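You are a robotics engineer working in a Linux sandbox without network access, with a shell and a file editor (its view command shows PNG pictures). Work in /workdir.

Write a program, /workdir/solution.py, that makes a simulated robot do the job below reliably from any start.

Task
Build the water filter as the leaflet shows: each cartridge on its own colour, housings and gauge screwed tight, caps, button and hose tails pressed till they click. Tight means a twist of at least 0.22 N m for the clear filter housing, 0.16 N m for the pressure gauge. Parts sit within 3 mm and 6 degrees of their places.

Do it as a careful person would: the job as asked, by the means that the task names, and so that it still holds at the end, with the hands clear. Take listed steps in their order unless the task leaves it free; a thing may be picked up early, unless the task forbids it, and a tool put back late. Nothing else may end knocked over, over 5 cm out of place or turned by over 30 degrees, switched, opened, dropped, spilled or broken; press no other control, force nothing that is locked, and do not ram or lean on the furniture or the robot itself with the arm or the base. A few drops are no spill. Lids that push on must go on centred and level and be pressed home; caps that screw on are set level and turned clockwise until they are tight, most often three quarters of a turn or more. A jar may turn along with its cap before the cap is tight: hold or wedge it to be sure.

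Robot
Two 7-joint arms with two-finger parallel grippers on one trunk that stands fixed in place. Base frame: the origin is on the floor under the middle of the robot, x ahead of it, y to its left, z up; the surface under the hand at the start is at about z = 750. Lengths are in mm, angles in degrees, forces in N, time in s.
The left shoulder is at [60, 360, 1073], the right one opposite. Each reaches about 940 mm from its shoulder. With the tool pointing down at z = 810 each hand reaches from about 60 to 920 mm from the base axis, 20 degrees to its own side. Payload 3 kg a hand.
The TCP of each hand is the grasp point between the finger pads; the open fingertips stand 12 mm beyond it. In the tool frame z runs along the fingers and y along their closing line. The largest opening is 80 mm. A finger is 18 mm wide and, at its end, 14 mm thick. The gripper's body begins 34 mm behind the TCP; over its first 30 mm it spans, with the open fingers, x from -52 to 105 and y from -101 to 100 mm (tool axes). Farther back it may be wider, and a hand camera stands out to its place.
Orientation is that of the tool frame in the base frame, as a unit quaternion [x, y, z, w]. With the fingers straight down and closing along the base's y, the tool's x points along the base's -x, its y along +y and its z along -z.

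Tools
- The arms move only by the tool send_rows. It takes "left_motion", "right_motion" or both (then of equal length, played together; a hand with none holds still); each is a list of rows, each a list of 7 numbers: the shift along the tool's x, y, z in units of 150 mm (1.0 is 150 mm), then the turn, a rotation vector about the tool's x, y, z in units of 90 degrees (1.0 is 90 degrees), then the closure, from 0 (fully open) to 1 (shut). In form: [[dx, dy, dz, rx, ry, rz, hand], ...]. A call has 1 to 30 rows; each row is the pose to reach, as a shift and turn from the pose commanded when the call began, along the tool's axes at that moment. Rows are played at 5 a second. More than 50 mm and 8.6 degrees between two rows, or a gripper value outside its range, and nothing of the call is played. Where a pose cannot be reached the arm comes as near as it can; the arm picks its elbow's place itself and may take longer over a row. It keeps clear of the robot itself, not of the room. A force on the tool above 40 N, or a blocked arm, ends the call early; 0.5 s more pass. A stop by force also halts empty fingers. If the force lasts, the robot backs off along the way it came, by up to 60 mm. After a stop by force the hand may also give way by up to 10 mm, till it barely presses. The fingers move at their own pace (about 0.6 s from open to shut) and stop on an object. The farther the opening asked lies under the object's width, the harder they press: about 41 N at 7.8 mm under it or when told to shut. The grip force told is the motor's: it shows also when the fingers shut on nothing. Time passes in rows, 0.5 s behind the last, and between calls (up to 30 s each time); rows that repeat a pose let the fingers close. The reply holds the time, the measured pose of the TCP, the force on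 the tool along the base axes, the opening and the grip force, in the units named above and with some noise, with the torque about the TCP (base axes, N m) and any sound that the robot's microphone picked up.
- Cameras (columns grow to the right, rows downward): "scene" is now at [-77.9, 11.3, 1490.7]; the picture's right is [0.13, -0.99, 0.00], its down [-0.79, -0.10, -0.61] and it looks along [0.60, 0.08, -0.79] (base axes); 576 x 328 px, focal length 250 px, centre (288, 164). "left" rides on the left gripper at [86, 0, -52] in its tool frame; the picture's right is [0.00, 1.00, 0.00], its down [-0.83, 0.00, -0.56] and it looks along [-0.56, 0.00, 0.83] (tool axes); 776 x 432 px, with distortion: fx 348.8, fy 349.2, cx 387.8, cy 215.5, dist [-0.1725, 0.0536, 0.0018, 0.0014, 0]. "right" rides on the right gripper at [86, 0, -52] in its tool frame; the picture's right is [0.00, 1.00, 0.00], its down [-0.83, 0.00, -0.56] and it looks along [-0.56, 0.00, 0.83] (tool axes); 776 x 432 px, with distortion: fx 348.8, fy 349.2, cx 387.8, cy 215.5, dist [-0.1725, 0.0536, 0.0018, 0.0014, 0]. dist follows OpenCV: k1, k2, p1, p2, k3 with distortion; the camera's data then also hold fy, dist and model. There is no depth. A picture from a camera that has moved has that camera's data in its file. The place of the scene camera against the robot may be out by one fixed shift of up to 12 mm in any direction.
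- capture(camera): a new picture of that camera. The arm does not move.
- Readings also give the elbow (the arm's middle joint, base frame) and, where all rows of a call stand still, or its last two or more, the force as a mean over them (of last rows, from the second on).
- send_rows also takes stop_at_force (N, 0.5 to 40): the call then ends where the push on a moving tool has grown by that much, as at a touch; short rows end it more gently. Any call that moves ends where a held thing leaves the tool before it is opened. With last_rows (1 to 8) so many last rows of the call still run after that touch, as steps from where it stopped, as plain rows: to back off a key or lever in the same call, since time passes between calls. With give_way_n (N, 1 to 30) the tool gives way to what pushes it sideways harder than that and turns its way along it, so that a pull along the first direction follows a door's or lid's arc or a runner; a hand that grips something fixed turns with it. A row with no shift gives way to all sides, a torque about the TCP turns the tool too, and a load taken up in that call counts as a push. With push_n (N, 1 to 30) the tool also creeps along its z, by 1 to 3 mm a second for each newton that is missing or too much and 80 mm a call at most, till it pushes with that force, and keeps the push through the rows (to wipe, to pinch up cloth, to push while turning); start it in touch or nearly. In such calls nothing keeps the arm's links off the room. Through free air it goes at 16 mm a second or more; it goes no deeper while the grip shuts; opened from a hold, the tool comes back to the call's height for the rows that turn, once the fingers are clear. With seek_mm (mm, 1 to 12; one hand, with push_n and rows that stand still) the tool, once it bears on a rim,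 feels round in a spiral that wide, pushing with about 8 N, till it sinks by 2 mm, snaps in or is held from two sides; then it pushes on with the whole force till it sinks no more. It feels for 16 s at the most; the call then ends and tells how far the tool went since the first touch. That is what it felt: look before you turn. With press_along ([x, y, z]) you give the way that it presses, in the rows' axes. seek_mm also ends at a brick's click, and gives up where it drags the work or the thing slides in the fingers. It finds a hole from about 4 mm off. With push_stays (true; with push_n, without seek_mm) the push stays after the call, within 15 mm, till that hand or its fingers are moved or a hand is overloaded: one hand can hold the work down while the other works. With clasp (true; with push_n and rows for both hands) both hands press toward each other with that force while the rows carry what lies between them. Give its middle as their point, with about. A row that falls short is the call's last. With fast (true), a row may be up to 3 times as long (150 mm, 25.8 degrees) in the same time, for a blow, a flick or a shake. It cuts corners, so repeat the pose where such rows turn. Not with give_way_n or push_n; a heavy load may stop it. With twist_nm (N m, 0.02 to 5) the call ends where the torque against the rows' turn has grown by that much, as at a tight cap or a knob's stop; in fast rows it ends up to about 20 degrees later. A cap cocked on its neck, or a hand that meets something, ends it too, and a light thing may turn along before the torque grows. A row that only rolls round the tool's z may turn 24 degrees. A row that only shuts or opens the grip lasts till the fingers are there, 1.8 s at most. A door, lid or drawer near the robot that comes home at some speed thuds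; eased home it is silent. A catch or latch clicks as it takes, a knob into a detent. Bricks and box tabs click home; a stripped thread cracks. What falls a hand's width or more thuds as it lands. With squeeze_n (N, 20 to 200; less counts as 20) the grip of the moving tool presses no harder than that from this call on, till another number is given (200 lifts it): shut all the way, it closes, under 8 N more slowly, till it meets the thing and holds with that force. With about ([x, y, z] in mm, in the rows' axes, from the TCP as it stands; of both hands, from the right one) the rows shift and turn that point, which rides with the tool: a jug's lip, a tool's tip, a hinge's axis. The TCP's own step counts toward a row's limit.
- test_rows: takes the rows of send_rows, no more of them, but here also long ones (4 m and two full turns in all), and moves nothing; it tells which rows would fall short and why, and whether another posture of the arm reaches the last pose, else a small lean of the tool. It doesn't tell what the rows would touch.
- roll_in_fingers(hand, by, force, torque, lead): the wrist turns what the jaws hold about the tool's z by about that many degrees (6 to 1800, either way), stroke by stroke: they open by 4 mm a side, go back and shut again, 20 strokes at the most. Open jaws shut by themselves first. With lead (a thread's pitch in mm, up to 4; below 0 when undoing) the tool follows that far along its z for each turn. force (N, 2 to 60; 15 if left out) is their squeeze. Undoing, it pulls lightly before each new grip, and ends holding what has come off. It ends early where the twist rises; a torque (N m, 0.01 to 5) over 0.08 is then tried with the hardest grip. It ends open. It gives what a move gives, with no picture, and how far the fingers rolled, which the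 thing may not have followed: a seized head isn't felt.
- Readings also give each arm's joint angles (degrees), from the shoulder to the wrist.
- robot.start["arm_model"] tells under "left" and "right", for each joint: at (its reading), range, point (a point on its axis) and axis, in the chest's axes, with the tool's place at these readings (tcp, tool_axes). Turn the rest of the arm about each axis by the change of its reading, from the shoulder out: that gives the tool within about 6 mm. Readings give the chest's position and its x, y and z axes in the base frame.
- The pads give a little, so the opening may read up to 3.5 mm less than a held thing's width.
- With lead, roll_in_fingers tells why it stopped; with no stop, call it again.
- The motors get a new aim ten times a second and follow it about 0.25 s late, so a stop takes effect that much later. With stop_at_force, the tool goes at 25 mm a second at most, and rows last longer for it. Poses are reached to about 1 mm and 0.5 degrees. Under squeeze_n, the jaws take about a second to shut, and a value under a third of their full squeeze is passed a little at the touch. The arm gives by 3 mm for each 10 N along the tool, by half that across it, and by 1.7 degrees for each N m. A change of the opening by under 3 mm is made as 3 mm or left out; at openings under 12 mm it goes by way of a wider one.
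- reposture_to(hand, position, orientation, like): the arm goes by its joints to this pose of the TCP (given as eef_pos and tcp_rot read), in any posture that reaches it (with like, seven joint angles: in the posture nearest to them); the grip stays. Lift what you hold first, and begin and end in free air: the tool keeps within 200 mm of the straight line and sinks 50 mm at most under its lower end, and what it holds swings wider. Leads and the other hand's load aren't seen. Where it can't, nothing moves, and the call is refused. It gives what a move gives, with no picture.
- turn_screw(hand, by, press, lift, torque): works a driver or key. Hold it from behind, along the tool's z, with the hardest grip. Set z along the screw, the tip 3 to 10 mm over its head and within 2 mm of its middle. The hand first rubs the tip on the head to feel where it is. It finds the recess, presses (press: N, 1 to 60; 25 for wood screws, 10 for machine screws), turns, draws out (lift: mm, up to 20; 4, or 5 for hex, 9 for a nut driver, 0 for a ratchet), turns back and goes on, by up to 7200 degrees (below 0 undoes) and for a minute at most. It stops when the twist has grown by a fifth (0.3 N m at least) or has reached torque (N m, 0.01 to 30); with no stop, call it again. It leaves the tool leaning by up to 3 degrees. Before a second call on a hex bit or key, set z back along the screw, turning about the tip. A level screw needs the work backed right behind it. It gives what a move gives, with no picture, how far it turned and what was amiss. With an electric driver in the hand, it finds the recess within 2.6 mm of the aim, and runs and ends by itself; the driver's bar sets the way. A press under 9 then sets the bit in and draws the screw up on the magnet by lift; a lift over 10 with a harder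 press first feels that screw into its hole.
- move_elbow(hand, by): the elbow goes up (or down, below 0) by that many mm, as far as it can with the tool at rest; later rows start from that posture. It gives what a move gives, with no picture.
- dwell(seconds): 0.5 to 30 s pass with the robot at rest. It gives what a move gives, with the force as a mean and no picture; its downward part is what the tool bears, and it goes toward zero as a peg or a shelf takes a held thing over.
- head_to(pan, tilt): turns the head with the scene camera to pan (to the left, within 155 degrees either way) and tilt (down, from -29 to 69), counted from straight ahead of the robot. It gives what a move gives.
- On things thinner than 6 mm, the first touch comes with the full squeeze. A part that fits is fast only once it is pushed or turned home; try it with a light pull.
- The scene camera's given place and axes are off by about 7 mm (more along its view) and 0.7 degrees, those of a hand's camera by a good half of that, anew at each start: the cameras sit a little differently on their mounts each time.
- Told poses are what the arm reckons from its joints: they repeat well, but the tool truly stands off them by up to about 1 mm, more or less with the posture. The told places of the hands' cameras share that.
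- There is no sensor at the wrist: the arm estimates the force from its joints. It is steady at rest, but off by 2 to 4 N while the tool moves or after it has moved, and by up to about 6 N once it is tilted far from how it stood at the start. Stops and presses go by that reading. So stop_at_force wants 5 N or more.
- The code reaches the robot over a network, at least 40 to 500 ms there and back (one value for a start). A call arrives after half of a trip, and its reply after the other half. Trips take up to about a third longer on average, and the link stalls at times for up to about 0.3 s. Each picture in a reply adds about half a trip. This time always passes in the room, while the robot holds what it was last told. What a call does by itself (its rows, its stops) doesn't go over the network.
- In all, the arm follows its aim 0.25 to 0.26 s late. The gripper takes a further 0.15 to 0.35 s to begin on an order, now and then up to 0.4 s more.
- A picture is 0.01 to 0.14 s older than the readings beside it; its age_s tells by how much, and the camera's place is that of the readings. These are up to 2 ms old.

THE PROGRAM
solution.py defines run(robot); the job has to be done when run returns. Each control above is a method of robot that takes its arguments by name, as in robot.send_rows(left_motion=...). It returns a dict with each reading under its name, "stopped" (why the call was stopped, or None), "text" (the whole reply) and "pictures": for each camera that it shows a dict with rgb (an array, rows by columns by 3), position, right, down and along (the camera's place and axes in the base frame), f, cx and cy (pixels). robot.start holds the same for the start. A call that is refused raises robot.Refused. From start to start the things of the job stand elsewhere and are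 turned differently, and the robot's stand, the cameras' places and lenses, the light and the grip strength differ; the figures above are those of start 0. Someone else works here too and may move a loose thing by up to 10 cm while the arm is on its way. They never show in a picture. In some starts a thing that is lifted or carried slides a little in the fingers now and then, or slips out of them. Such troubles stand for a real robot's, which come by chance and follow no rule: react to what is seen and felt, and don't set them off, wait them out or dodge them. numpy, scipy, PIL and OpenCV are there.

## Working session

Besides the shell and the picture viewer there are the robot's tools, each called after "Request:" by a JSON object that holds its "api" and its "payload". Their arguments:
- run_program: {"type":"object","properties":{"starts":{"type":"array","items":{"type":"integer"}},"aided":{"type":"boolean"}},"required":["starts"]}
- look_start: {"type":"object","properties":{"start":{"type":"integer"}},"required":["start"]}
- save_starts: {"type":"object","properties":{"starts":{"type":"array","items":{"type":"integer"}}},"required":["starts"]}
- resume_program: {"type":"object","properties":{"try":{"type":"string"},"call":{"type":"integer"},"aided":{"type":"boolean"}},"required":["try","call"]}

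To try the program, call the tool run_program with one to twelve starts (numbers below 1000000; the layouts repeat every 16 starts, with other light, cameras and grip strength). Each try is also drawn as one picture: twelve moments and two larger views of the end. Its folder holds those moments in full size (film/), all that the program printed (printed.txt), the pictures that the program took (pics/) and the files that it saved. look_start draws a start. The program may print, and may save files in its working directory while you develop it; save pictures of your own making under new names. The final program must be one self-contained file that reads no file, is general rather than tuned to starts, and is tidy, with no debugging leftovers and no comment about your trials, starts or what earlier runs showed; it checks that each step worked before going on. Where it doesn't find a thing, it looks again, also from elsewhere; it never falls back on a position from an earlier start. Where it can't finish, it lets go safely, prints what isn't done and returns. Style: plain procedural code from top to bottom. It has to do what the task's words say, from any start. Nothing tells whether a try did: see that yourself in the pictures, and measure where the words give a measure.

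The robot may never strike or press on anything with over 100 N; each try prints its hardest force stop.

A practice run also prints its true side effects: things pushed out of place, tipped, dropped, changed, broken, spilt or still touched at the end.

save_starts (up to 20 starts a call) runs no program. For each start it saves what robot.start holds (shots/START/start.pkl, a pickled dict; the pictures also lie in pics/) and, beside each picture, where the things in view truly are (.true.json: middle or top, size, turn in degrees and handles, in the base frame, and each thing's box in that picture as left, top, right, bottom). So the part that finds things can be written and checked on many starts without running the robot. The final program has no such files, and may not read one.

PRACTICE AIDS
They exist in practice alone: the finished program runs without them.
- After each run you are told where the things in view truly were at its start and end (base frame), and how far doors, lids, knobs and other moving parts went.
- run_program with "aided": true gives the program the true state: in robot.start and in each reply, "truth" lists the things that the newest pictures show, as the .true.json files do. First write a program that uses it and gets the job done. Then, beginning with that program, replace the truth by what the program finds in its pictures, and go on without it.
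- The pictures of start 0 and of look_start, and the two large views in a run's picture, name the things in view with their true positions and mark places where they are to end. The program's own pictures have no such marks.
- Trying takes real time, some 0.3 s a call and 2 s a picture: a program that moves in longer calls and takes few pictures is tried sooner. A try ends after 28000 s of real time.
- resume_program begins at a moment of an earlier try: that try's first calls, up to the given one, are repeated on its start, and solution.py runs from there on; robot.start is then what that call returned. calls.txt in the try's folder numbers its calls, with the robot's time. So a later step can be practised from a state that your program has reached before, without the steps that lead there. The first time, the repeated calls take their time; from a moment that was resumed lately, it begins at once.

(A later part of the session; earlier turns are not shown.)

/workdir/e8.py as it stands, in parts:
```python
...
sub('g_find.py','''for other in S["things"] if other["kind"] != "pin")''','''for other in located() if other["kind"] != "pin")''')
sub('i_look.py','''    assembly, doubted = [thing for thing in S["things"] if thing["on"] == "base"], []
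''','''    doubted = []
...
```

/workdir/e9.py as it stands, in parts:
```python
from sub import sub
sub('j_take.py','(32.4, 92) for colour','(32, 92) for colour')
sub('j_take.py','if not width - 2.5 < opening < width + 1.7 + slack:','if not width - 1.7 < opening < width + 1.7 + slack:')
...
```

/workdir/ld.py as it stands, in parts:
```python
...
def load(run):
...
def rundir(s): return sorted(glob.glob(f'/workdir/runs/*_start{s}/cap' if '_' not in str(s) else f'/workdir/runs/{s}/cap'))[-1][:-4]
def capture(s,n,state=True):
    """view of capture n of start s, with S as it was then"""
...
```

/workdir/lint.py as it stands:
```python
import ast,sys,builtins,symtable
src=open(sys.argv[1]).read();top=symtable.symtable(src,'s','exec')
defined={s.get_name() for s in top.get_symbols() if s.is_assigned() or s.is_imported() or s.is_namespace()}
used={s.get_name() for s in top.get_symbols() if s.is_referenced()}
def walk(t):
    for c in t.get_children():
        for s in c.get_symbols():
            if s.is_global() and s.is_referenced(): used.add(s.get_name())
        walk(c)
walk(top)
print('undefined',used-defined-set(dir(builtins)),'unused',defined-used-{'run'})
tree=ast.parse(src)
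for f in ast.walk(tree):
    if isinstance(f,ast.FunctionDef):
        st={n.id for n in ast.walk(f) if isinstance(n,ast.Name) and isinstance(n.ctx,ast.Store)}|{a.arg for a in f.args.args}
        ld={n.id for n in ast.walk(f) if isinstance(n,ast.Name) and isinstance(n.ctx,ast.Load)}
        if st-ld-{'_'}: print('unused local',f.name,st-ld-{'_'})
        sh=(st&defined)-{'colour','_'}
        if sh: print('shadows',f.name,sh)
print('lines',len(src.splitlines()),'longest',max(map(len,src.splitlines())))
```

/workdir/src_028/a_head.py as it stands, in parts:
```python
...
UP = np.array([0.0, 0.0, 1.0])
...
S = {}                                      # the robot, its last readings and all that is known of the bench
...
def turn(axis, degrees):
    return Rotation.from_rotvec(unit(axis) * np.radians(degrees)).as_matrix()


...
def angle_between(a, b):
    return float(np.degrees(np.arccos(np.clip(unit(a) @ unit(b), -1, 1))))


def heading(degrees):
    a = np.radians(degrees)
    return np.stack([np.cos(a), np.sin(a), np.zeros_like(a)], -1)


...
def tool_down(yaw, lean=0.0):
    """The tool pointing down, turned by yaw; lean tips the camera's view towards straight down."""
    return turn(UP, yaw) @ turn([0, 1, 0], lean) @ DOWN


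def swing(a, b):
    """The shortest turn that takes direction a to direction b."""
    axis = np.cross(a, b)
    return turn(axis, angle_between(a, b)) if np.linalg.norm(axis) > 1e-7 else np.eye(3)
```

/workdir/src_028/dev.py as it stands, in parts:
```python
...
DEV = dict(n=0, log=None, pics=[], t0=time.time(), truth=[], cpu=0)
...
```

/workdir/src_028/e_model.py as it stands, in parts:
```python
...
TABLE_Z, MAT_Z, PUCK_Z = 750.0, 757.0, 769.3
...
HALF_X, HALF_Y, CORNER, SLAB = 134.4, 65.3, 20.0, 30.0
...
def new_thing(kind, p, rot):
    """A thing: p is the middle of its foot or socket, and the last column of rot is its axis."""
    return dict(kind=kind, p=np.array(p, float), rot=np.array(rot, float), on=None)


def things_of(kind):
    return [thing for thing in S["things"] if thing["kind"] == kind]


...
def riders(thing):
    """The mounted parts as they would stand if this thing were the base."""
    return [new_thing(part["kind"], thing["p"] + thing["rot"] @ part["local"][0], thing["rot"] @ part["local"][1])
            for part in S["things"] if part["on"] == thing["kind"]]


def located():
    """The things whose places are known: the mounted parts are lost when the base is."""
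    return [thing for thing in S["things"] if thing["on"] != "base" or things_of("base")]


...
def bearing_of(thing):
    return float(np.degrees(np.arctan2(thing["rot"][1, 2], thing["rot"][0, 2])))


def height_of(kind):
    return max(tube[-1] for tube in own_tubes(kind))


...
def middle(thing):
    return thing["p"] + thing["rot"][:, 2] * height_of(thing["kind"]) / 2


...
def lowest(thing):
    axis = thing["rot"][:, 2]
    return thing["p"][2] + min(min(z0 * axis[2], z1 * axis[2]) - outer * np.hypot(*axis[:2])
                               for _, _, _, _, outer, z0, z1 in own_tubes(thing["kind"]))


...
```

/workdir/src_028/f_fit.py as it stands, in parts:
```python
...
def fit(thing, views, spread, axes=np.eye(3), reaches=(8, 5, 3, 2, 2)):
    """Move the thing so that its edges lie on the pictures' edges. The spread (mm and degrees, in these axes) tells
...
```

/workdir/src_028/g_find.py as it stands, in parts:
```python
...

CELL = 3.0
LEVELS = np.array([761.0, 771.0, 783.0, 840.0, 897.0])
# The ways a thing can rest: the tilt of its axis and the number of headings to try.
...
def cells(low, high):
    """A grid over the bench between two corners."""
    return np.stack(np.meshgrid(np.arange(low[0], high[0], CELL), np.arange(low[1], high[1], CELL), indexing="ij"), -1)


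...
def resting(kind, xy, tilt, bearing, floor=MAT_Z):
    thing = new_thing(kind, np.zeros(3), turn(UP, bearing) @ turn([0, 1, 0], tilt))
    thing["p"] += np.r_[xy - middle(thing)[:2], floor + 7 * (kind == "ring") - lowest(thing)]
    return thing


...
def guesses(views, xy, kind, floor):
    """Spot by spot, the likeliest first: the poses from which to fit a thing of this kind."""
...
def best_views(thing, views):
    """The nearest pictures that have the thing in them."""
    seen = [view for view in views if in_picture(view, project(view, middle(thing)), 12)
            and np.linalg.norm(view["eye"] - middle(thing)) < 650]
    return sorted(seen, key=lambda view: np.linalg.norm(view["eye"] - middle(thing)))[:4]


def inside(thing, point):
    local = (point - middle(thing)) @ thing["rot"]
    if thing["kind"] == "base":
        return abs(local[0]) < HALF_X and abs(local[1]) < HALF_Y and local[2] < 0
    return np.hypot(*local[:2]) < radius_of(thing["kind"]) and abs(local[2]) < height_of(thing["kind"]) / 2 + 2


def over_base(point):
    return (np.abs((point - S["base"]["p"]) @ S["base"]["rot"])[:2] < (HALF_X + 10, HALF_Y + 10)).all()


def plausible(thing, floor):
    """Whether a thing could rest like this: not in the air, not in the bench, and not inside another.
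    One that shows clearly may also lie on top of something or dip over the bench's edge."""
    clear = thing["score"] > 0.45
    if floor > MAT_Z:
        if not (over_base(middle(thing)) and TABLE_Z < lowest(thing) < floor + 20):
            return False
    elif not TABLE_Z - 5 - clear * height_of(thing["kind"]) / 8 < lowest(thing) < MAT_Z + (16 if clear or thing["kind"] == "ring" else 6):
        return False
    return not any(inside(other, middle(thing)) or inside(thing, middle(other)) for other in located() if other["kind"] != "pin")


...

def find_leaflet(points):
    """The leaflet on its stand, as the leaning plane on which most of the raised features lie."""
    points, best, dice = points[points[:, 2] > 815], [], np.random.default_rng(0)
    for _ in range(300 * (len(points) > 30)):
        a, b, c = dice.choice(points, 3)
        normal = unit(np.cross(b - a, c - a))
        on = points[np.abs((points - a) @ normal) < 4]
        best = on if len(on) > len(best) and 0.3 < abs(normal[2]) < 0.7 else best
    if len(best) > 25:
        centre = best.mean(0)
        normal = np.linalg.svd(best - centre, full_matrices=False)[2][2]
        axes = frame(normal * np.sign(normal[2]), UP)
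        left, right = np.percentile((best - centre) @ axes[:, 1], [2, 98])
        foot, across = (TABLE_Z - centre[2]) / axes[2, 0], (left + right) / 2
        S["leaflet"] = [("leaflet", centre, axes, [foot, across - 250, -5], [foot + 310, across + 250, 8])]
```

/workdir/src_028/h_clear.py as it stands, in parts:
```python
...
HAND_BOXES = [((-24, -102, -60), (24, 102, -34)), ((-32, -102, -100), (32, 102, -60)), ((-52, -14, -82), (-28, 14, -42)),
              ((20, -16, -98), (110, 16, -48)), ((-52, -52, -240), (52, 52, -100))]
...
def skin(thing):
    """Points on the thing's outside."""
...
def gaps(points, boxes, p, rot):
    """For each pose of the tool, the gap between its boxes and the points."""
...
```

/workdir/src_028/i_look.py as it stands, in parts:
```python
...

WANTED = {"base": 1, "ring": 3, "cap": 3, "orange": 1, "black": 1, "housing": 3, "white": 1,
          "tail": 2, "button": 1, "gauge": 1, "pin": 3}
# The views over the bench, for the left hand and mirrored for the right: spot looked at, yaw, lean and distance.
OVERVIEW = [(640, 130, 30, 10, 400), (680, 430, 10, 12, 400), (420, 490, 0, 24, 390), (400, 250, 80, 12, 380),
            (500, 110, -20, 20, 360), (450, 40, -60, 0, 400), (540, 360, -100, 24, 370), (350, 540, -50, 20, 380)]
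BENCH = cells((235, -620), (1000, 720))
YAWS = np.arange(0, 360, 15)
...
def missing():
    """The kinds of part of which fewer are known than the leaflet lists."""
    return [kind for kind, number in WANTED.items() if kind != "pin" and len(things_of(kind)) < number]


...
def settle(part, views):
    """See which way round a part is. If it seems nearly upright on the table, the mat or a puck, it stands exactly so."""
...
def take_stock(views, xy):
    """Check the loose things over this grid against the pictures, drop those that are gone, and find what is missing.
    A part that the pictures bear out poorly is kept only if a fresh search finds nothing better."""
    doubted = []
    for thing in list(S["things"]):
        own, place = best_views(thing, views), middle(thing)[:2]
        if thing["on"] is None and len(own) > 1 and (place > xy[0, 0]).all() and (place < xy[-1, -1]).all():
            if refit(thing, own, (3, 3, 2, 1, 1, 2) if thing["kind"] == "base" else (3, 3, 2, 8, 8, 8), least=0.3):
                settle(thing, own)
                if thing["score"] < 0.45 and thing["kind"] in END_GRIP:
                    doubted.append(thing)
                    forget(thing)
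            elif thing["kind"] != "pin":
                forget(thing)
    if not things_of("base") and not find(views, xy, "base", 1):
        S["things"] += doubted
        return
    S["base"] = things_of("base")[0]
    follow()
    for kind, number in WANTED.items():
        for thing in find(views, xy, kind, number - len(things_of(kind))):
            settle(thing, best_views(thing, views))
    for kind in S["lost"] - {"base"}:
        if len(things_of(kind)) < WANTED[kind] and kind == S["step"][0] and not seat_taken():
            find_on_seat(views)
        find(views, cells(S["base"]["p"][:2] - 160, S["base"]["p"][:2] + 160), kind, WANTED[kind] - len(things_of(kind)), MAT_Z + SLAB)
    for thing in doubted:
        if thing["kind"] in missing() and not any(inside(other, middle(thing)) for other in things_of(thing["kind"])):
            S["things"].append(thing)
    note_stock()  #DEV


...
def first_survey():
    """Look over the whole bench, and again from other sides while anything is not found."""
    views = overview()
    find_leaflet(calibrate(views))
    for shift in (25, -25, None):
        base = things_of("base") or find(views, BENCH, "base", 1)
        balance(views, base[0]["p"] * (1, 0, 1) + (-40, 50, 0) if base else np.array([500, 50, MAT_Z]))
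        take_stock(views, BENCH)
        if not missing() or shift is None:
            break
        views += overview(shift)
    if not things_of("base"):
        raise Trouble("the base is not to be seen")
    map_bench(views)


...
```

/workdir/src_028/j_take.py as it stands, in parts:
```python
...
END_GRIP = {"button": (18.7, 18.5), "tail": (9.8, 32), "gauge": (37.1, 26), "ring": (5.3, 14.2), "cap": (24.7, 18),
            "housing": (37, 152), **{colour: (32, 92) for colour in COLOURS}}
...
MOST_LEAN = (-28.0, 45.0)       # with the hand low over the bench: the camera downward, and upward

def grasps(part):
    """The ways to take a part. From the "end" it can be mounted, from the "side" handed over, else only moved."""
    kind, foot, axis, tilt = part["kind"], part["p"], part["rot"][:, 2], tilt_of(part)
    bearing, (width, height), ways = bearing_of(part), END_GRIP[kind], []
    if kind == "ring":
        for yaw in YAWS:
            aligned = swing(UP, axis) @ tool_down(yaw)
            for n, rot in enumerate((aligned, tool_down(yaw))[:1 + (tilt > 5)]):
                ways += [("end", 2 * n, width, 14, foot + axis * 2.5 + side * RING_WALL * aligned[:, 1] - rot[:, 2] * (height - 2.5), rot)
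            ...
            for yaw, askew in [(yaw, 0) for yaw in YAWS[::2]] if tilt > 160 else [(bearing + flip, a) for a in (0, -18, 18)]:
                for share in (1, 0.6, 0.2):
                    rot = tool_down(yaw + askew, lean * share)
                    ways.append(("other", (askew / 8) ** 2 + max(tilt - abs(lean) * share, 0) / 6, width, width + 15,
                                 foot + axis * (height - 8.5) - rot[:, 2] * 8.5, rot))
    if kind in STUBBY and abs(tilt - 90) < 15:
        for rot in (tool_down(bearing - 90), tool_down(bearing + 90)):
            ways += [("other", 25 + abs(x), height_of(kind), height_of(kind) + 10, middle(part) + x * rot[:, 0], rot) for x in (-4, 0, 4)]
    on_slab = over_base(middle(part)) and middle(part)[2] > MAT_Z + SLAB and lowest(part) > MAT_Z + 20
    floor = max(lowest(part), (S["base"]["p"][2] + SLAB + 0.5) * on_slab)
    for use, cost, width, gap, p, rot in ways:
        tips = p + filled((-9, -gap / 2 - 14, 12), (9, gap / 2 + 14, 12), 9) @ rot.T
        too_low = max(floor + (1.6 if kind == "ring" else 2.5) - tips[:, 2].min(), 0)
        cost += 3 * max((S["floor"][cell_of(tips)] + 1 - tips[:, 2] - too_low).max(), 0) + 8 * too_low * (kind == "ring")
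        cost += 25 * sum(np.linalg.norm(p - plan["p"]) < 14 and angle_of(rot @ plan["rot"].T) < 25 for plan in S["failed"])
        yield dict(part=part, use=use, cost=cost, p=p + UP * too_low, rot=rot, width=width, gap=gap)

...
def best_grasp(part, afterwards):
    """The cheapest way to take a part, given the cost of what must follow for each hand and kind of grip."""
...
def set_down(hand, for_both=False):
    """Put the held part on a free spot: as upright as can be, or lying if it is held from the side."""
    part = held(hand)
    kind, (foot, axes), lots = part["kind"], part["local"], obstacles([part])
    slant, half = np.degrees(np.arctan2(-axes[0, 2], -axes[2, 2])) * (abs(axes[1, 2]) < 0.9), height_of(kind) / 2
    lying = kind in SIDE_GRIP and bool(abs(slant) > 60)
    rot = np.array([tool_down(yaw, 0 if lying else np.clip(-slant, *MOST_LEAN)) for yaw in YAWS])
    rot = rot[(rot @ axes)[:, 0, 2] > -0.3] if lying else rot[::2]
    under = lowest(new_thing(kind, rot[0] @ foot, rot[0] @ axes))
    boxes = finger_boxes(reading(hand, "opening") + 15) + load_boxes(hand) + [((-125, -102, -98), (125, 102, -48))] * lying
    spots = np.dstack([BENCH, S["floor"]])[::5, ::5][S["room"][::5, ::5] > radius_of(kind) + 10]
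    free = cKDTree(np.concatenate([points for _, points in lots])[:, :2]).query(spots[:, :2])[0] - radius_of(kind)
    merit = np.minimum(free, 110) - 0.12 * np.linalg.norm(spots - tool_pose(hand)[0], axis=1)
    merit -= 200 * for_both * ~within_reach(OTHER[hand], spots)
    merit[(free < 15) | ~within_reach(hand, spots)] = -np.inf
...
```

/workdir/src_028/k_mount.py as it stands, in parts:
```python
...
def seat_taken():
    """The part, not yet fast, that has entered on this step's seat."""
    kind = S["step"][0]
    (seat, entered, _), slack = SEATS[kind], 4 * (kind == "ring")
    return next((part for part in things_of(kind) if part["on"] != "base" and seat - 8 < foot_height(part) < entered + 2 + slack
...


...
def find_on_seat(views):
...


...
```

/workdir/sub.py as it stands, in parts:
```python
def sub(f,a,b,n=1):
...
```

```bash
cd /workdir; python3 - <<'E'
from sub import sub
import re
s=open('src/g_find.py').read()
a=s.index('def plausible(');b=s.index('def find_leaflet(')
s=s[:a]+'''def supported(thing, floor):
    """Whether a thing could rest like this. One that shows clearly may lie on something or dip over the bench's edge."""
    if floor > MAT_Z:
        return over_base(middle(thing)) and TABLE_Z < lowest(thing) < floor + 20
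    clear = thing["score"] > 0.45
    return TABLE_Z - 5 - clear * height_of(thing["kind"]) / 8 < lowest(thing) < MAT_Z + (16 if clear or thing["kind"] == "ring" else 6)


def overlaps(thing):
    return any(inside(other, middle(thing)) or inside(thing, middle(other)) for other in located() if other["kind"] != "pin")


def shortfall(kind):
    return max(WANTED[kind] - len(things_of(kind)), 0)


def look_alikes(kind):
    """From afar a tail and the button can be taken for one another, as long as neither is mounted."""
    return ("tail", "button") if kind in ("tail", "button") and not riders(S["base"]) else ()


def candidates(views, xy, kind, floor):
    """Things of this kind, fitted at the likeliest spots and, where a fit nearly holds, close beside it."""
    spread, wanted, tried = (10, 10, 3, 1, 1, 5) if kind == "base" else (8, 8, 5, 15, 15, 15), max(shortfall(kind), 1), []
    fitted = lambda starts: [fit(thing, best_views(thing, views), spread, reaches=(9, 7, 5, 3, 2))
                             for thing in starts if len(best_views(thing, views)) > 1]
    for _, starts in zip(range(3 * wanted + 5), guesses(views, xy, kind, floor)):
        tried += fitted(starts)
    near_misses = sorted((thing for thing in tried if 0.12 < thing["score"] < 0.42), key=lambda thing: -thing["score"])
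    for thing in near_misses[:wanted + 1]:
        tried += fitted([new_thing(kind, thing["p"] + 10 * way, thing["rot"]) for way in heading(bearing_of(thing) + np.arange(0, 360, 90))])
    return tried


def find(views, xy, kind, floor=MAT_Z, doubted=()):
    """Note the missing things of this kind that these pictures show over this grid, the clearest first.
    Look-alikes vie for every spot, however many of each that makes."""
    kinds, taken = (look_alikes(kind) or (kind,)) if shortfall(kind) else (), []
    tried = [thing for one in kinds for thing in candidates(views, xy, one, floor)] + [thing for thing in doubted if thing["kind"] in kinds]
    S["tried"] = tried  #DEV
    for thing in sorted(tried, key=lambda thing: -thing["evidence"]):
        shows = thing["evidence"] > 3 and thing["score"] > (0.33 if thing["evidence"] < 12 else 0.29)
        if shows and (shortfall(kind) or look_alikes(kind)) and supported(thing, floor) and not overlaps(thing):
            taken.append(thing)
            S["things"].append(thing)
    return taken


'''+s[b:]
s=s.replace('''CELL = 3.0
''','''WANTED = {"base": 1, "ring": 3, "cap": 3, "orange": 1, "black": 1, "housing": 3, "white": 1,
          "tail": 2, "button": 1, "gauge": 1, "pin": 3}
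CELL = 3.0
''')
open('src/g_find.py','w').write(s)
sub('i_look.py','''WANTED = {"base": 1, "ring": 3, "cap": 3, "orange": 1, "black": 1, "housing": 3, "white": 1,
          "tail": 2, "button": 1, "gauge": 1, "pin": 3}
''','')
sub('i_look.py','''    return [kind for kind, number in WANTED.items() if kind != "pin" and len(things_of(kind)) < number]''','''    return [kind for kind in WANTED if kind != "pin" and shortfall(kind)]''')
sub('i_look.py','''                if thing["score"] < 0.45 and thing["kind"] in END_GRIP:''','''                if thing["score"] < 0.45 and thing["kind"] in END_GRIP or look_alikes(thing["kind"]):''')
sub('i_look.py','''not find(views, xy, "base", 1):''','''not find(views, xy, "base"):''')
sub('i_look.py','''    for kind, number in WANTED.items():
        for thing in find(views, xy, kind, number - len(things_of(kind))):
            settle(thing, best_views(thing, views))
    for kind in S["lost"] - {"base"}:
        if len(things_of(kind)) < WANTED[kind] and kind == S["step"][0] and not seat_taken():
            find_on_seat(views)
        find(views, cells(S["base"]["p"][:2] - 160, S["base"]["p"][:2] + 160), kind, WANTED[kind] - len(things_of(kind)), MAT_Z + SLAB)
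    for thing in doubted:
        if thing["kind"] in missing() and not any(inside(other, middle(thing)) for other in things_of(thing["kind"])):
            S["things"].append(thing)
''','''    for kind in WANTED:
        for thing in find(views, xy, kind, doubted=doubted):
            settle(thing, best_views(thing, views))
    for kind in [kind for kind in END_GRIP if kind in S["lost"]]:
        if shortfall(kind) and kind == S["step"][0] and not seat_taken():
            find_on_seat(views)
        find(views, cells(S["base"]["p"][:2] - 160, S["base"]["p"][:2] + 160), kind, MAT_Z + SLAB)
    S["things"] += [thing for thing in doubted if not overlaps(thing)]
    S["things"] = [thing for kind, number in WANTED.items() for thing in things_of(kind)[:number]]
''')
sub('i_look.py','''find(views, BENCH, "base", 1)''','''find(views, BENCH, "base")''')
sub('j_take.py','''    on_slab = over_base(''','''    ways += leaning(part, ways)
    on_slab = over_base(''')
sub('j_take.py','''def grasps(part):''','''def leaning(part, ways):
    """For a part that lies far out: these ways to take it, with the hand leaning so that it reaches farther."""
    axis, outward, leaned = part["rot"][:, 2], (middle(part) - (60, np.copysign(360, part["p"][1]), 0)) * (1, 1, 0), []
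    for _, cost, width, gap, p, upright in ways if np.linalg.norm(outward) > 750 else ():
        for lean in (14, 28) if abs(upright[:, 1] @ axis) < 0.1 else ():
            rot = turn(np.cross(outward, UP), lean) @ upright
            rot = swing(rot[:, 1], rot[:, 1] - rot[:, 1] @ axis * axis) @ rot
            if gaps(skin(part), HAND_BOXES, p[None], rot[None])[0] > 0.5:
                leaned.append(("other", cost + lean, width, gap, p, rot))
    return leaned


def grasps(part):''')
sub('j_take.py','''    rot = np.array([tool_down(yaw, 0 if lying else np.clip(-slant, *MOST_LEAN)) for yaw in YAWS])''','''    rot = np.array([tool_down(yaw, np.clip(np.copysign(90 * lying, slant) - slant, *MOST_LEAN)) for yaw in YAWS])''')
E
grep -n "plausible\|find(" src/*.py t18.py | cut -c1-140; cat t18.py | head -70
```

```text
src/g_find.py:158:def find(views, xy, kind, floor=MAT_Z, doubted=()):
src/i_look.py:132:    if not things_of("base") and not find(views, xy, "base"):
src/i_look.py:138:        for thing in find(views, xy, kind, doubted=doubted):
src/i_look.py:143:        find(views, cells(S["base"]["p"][:2] - 160, S["base"]["p"][:2] + 160), kind, MAT_Z + SLAB)
src/i_look.py:181:        base = things_of("base") or find(views, BENCH, "base")
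# kinematic dry run of the planner on saved layouts
from ld import *
import ld
G=vars(ld)
def dry(run):
    V,T,d=loadt(run);H=survey_of(run,V);out=[]
    for t in S['things']: t['on']=None
    S.update(base=things_of('base')[0],busy='left',clicked=False,spot=None,fixtures=[],shelf=740.,failed=[],lost=set(),step=None,failures=0)
    for t in S['things']:
        if t['kind']!='pin': settle(t,best_views(t,H))
    map_bench(H)
    R={};st=dict(rows=0,calls=0,)
    def put(h,p,rot,q):
        R[h+'_eef_pos']=p;R[h+'_tcp_rot']=Rotation.from_matrix(rot).as_quat();R[h+'_joint angles']=q;R[h+'_force']=np.zeros(3);R[h+'_ft_torque']=np.zeros(3)
    for h in HANDS:
        p=np.array([300,580*SIDE[h],1120.]);put(h,p,DOWN,postures(h,p,DOWN)[0][0]);R[h+'_opening']=80
    S['reading']=R;S['aim']={}
    def call(name,**a):
        st['calls']+=1
        if name=='reposture_to':
            out.append('J');put(a['hand'],np.array(a['position']),Rotation.from_quat(a['orientation']).as_matrix(),np.array(a['like']));R['stopped']=None;return dict(stopped=None)
        h=[h for h in HANDS if h+'_motion' in a][0];p0,r0=tool_pose(h);q=reading(h,'joint angles');last=(p0,r0)
        assert len(a[h+'_motion'])<=30
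        for row in a[h+'_motion']:
            st['rows']+=1;p=p0+r0@np.array(row[:3])*150;r=r0@from_rotvec(np.array(row[3:6])*90)
            assert np.linalg.norm(p-last[0])<50 and (angle_of(r@last[1].T)<8.6 or abs(row[3])+abs(row[4])==0),(np.linalg.norm(p-last[0]),angle_of(r@last[1].T));last=(p,r)
            
            if st['rows']%2 and row is not a[h+'_motion'][-1]: continue
            q,room=inverse(h,p,r,q,rounds=10);q=q[0];ok=np.linalg.norm(forward(h,q)[0][0]-p)<3 and angle_of(forward(h,q)[1][0]@r.T)<2;room=np.array([1 if ok else -1])
        if room[0]<0: out.append(f"SHORT{p.round()}{q.round()}");p,r=[x[0] for x in forward(h,q)[:2]]
        if os.environ.get("V"): print(h,len(a[h+"_motion"]),p.round(),q.round(),room.round())
        put(h,p,r,q);R[h+'_opening']=max(S['gap'][h],R.get('w'+h,3) if S['gap'][h]==0 else 0);R['stopped']=None;return dict(stopped=None)
    sz=G['seize0']=G.get('seize0',G['seize'])
    def seize(h,part,w,slack=0): R['w'+h]=w; sz(h,part,w)
    def see_on_seat(part,views): put_home(part);return True
    def press(h,rot): S['clicked']=True
    def screw(h,rot,stroke): out.append(f'stroke{stroke:.0f}');held(h)['on']=None
    def note_plan(plan):
        out.append(('\n   ' if not plan['mount'] and 0 else '')+f"{plan['part']['kind']}:{plan['hand'][0].upper()}{plan['use'][0]}{plan['cost']:.0f}"+('' if plan['mount'] else '*'))
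    def nt(e): out.append(f'TROUBLE({e})'); raise KeyError
    nop=lambda *a,**k:True
    G.update(call=call,look=lambda h:follow(),confirm=nop,check_hold=nop,refit=nop,sight=nop,seize=seize,see_on_seat=see_on_seat,screw=screw,press=press,say=nop,note_plan=note_plan,note_trouble=nt,note_height=nop)
    t0=time.process_time()
    for kind,place in STEPS:
        if all(t['on'] for t in things_of(kind)): out.append('no-'+kind);continue
        try: S['step']=(kind,place);install(kind)
        except (KeyError,Trouble):
            for h in HANDS:
                if held(h): forget(held(h))
            if kind in COLOURS: break
    print(int(run.split('t')[-1])%16,' '.join(out),st,f'cpu {time.process_time()-t0:.0f}',flush=True)
if __name__=='__main__':
    runs=sum([NEW if a=='new' else OLD if a=='old' else [r for r in NEW+OLD if r.endswith('t'+a)] for a in sys.argv[1:]],[])
    if len(runs)==1: dry(runs[0])
    else: pmap(dry,runs)
```

```bash
cd /workdir; python3 - <<'E'
from sub import sub
sub('g_find.py','''def overlaps(thing):
    return any(inside(other, middle(thing)) or inside(thing, middle(other)) for other in located() if other["kind"] != "pin")''',
'''def overlaps(thing, things):
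    return any(inside(other, middle(thing)) or inside(thing, middle(other)) for other in things if other["kind"] != "pin")''')
sub('g_find.py','not overlaps(thing):','not overlaps(thing, located()):')
sub('g_find.py','''abs(local[1]) < HALF_Y and local[2] < 0''','''abs(local[1]) < HALF_Y and local[2] < -4''')
sub('i_look.py','''    S["things"] += [thing for thing in doubted if not overlaps(thing)]
''','''    S["things"] += [thing for thing in doubted if not overlaps(thing, [other for other in S["things"] if not other["on"]])]
''')
E
cat > t65.py <<'E'
# far parts: what the planner does
from ld import *
v=capture(246,555);S['shelf']=900;S.update(pickle.load(open(rundir(246)+'/maps.pkl','rb')));S['failed']=[]
h=[t for t in things_of('housing') if not t['on']][0];S['things']=[t for t in S['things'] if t is not h]
for kind,tilt in(('housing',90),('black',90),('black',0),('housing',0),('cap',0),('tail',100),('gauge',0),('ring',0),('button',90)):
    out=[]
    for x in(880,920):
      for b in(0,45,90,180,220) if tilt else (0,):
        t=resting(kind,np.array([x,400.]),tilt,b,750);S['things'].append(t)
        p=best_grasp(t,{});S['things'].pop()
        out.append(f"{x}/{b}:{p['use'][0]}{p['cost']:.0f}l{angle_between(p['rot'][:,2],-UP):.0f}")
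    print(kind,tilt,*out)
E
time python3 t65.py; timeout 400 python3 t33.py 255 220 201 244 185 217 | cut -c1-250
```

```text
housing 90 880/0:s6l0 880/45:s9l0 880/90:o15l14 880/180:o5l0 880/220:o9l0 920/0:o23l14 920/45:o22l14 920/90:o31l28 920/180:o19l14 920/220:o21l14
black 90 880/0:s7l0 880/45:o15l14 880/90:o15l14 880/180:o9l0 880/220:o15l0 920/0:o21l14 920/45:o25l14 920/90:o31l28 920/180:o22l14 920/220:o26l14
black 0 880/0:o14l14 920/0:o28l28
housing 0 880/0:o14l14 920/0:o28l28
cap 0 880/0:o15l14 920/0:o33l28
tail 100 880/0:o14l14 880/45:o15l13 880/90:o15l14 880/180:o18l14 880/220:o17l14 920/0:o31l28 920/45:o30l26 920/90:oinfl0 920/180:o35l28 920/220:o34l28
gauge 0 880/0:o15l14 920/0:o31l28
ring 0 880/0:e10l0 920/0:o53l25
button 90 880/0:o39l8 880/45:o34l10 880/90:o29l21 880/180:o12l17 880/220:o12l27 920/0:oinfl28 920/45:o53l23 920/90:oinfl28 920/180:o14l27 920/220:o21l27
220 missing [] ['housing e219 s0.52 t89/90'] cpu 73
255 missing [] ['housing e131 s0.40 t89/0', 'white e1 s0.33 t0/0', 'gauge e1 s0.37 t0/0'] cpu 77
201 missing [] ['tail e2 s0.56 t109/100'] cpu 87
244 missing [] ['housing e308 s0.67 t90/90', 'gauge e1 s0.37 t0/0'] cpu 89
185 missing [] ['tail e2 s0.53 t109/100'] cpu 78
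217 missing [] ['tail e3 s0.53 t113/100'] cpu 76
real	0m31.567s
user	0m31.287s
sys	0m0.128s
```

```bash
cd /workdir && cat mk.sh final.sh && wc -l src/*.py
```

```text
#!/bin/bash
# mk.sh [exp.py] : solution.py = sources + dev helpers (+ experiment)
cd /workdir; (echo "import os;os.environ['OMP_NUM_THREADS']=os.environ['OPENBLAS_NUM_THREADS']='1'"; cat src/[a-y]_*.py src/dev.py $1) > solution.py; python3 -m py_compile solution.py
#!/bin/bash
# final.sh : solution.py = sources without dev lines
cd /workdir; cat src/[a-y]_*.py | grep -v '#DEV' > solution.py; python3 -m py_compile solution.py; python3 lint.py solution.py
    67 src/a_head.py
    58 src/b_kin.py
   132 src/c_move.py
   160 src/d_cam.py
    72 src/dev.py
   157 src/e_model.py
   152 src/f_fit.py
   186 src/g_find.py
   156 src/h_clear.py
   208 src/i_look.py
   280 src/j_take.py
   278 src/k_mount.py
   108 src/l_run.py
  2014 total
```

```bash
cd /workdir && ./mk.sh && (timeout 560 python3 t18.py 96 97 98 100 102 103 109 111 51 53 56 57 58 59 60 62 > v/dry.txt 2>&1 &); sleep 500; cat /workdir/v/dry.txt
```

```text
1 button:Le3 tail:Ls7 tail:Lo53* tail:Rs7 J gauge:Re5 stroke135 ring:Re7 ring:Re7 ring:Re8 white:Le1 black:Le0 orange:Le1 cap:Re1 J cap:Re0 cap:Ro45* cap:Re1 housing:Ls10 J stroke135 housing:Ls10 stroke135 housing:Rs21 stroke135 {'rows': 2451, 'calls': 236} cpu 58
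0 housing:Rs19* button:Re9 tail:Rs20 tail:Ro45* tail:Ls9 J gauge:Ro61* gauge:Re9 stroke75 ring:Re7 ring:Re7 ring:Re11 white:Le6 J black:Le0 orange:Le0 cap:Re1 J cap:Re2 cap:Re7 housing:Le4 J stroke135 housing:Ls10 stroke135 housing:Rs11 stroke135 {'rows': 2592, 'calls': 248} cpu 62
2 button:Le8 tail:Ls8 tail:Rs11 gauge:Le9 stroke135 ring:Re8 J ring:Re8 ring:Le12 J white:Le0 black:Le0 orange:Le0 cap:Re1 J cap:Re1 cap:Lo56* J cap:Le3 housing:Rs12 J stroke135 housing:Ls13 stroke135 housing:Ls10 stroke135 {'rows': 2349, 'calls': 226} cpu 63
4 button:Re24 tail:Lo59* J tail:Rs7 J orange:Le0* tail:Ro61* J tail:Rs6 gauge:Le6 stroke135 ring:Re8 J ring:Re7 ring:Re10 white:Ls8 J housing:Ls9* J black:Ls17 orange:Re0 cap:Re0 cap:Re0 cap:Re6 housing:Re4 stroke135 housing:Rs13 stroke135 housing:Ls14 stroke135 {'rows': 2902, 'calls': 275} cpu 85
6 button:Lo44* button:Re1 tail:Ls11 J white:Le2* J tail:Ls9 gauge:Le5 stroke135 ring:Le11 ring:Re8 ring:Re7 white:Le1 black:Le0 orange:Le0 cap:Le0 cap:Re1 cap:Re1 housing:Le4 stroke135 housing:Rs14 J stroke135 housing:Ls14 stroke135 {'rows': 2348, 'calls': 225} cpu 63
7 housing:Ls7* button:Lo53* button:Le3 tail:Ro53* J tail:Rs9 white:Le0* tail:Ro60* tail:Rs8 gauge:Le4 stroke135 ring:Re8 J ring:Re7 ring:Le13 J white:Le0 black:Le0 orange:Le0 cap:Re1 J cap:Re2 cap:Re4 housing:Re4 stroke135 housing:Ls19 J stroke135 housing:Ls20 stroke135 {'rows': 2816, 'calls': 267} cpu 90
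13 button:Le4 tail:Rs12 J housing:Rs11* tail:Rs21 gauge:Le7 stroke135 ring:Re8 J ring:Re10 ring:Le15 J white:Re5 J black:Ls7 J orange:Le3 cap:Re1 J cap:Re3 cap:Le8 J housing:Le3 stroke135 housing:Rs12 J stroke135 housing:Ls14 stroke135 {'rows': 2660, 'calls': 246} cpu 92
15 button:Re1 tail:Ls10 J housing:Rs11* housing:Le2* tail:Ls8 gauge:Re7 stroke135 ring:Re7 ring:Re8 ring:Re14 white:Re0 black:Le1 J orange:Le0 cap:Re1 J cap:Re1 cap:Le5 housing:Le3 stroke135 housing:Le3 stroke135 housing:Ls11 stroke135 {'rows': 2281, 'calls': 222} cpu 70
3 button:Re12 tail:Ro57* tail:Rs7 orange:Le1* tail:Lo48* tail:Rs7 J gauge:Le6 stroke135 ring:Re8 J ring:Re7 ring:Re12 white:Le1 J black:Le0 orange:Le0 cap:Re1 J cap:Re1 cap:Le4 J housing:Ls10 stroke135 housing:Ls10 stroke135 housing:Ls21 stroke135 {'rows': 2554, 'calls': 245} cpu 69
5 button:Le0 tail:Rs13 J tail:Ro54* tail:Rs6 gauge:Le6 stroke135 ring:Re8 J ring:Re9 ring:Le12 J white:Le2 black:Le0 orange:Re6 J cap:Re0 cap:Le3 J cap:Ro46* J cap:Re0 housing:Ls15 J stroke135 housing:Ls20 J stroke135 housing:Rs19 stroke135 {'rows': 2575, 'calls': 244} cpu 68
8 button:Le1 tail:Rs34 J white:Le2* tail:Ls6 black:Le1* gauge:Le9 stroke135 ring:Re8 J ring:Re7 ring:Re11 white:Le1 J black:Le0 orange:Le8 cap:Re1 J cap:Re10 cap:Lo45* J cap:Le2 housing:Ls10 stroke135 housing:Ls10 J stroke135 housing:Rs13 stroke135 {'rows': 2559, 'calls': 248} cpu 68
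9 white:Re5* button:Re4 housing:Le1* tail:Ls9 orange:Re5* tail:Rs21 gauge:Le6 stroke135 ring:Re8 J ring:Re7 ring:Re10 white:Re0 black:Le1 J orange:Re1 J cap:Re0 cap:Re0 cap:Ro43* cap:Re1 housing:Le4 J stroke135 housing:Ls17 stroke135 housing:Ls24 J stroke135 {'rows': 2545, 'calls': 247} cpu 69
```

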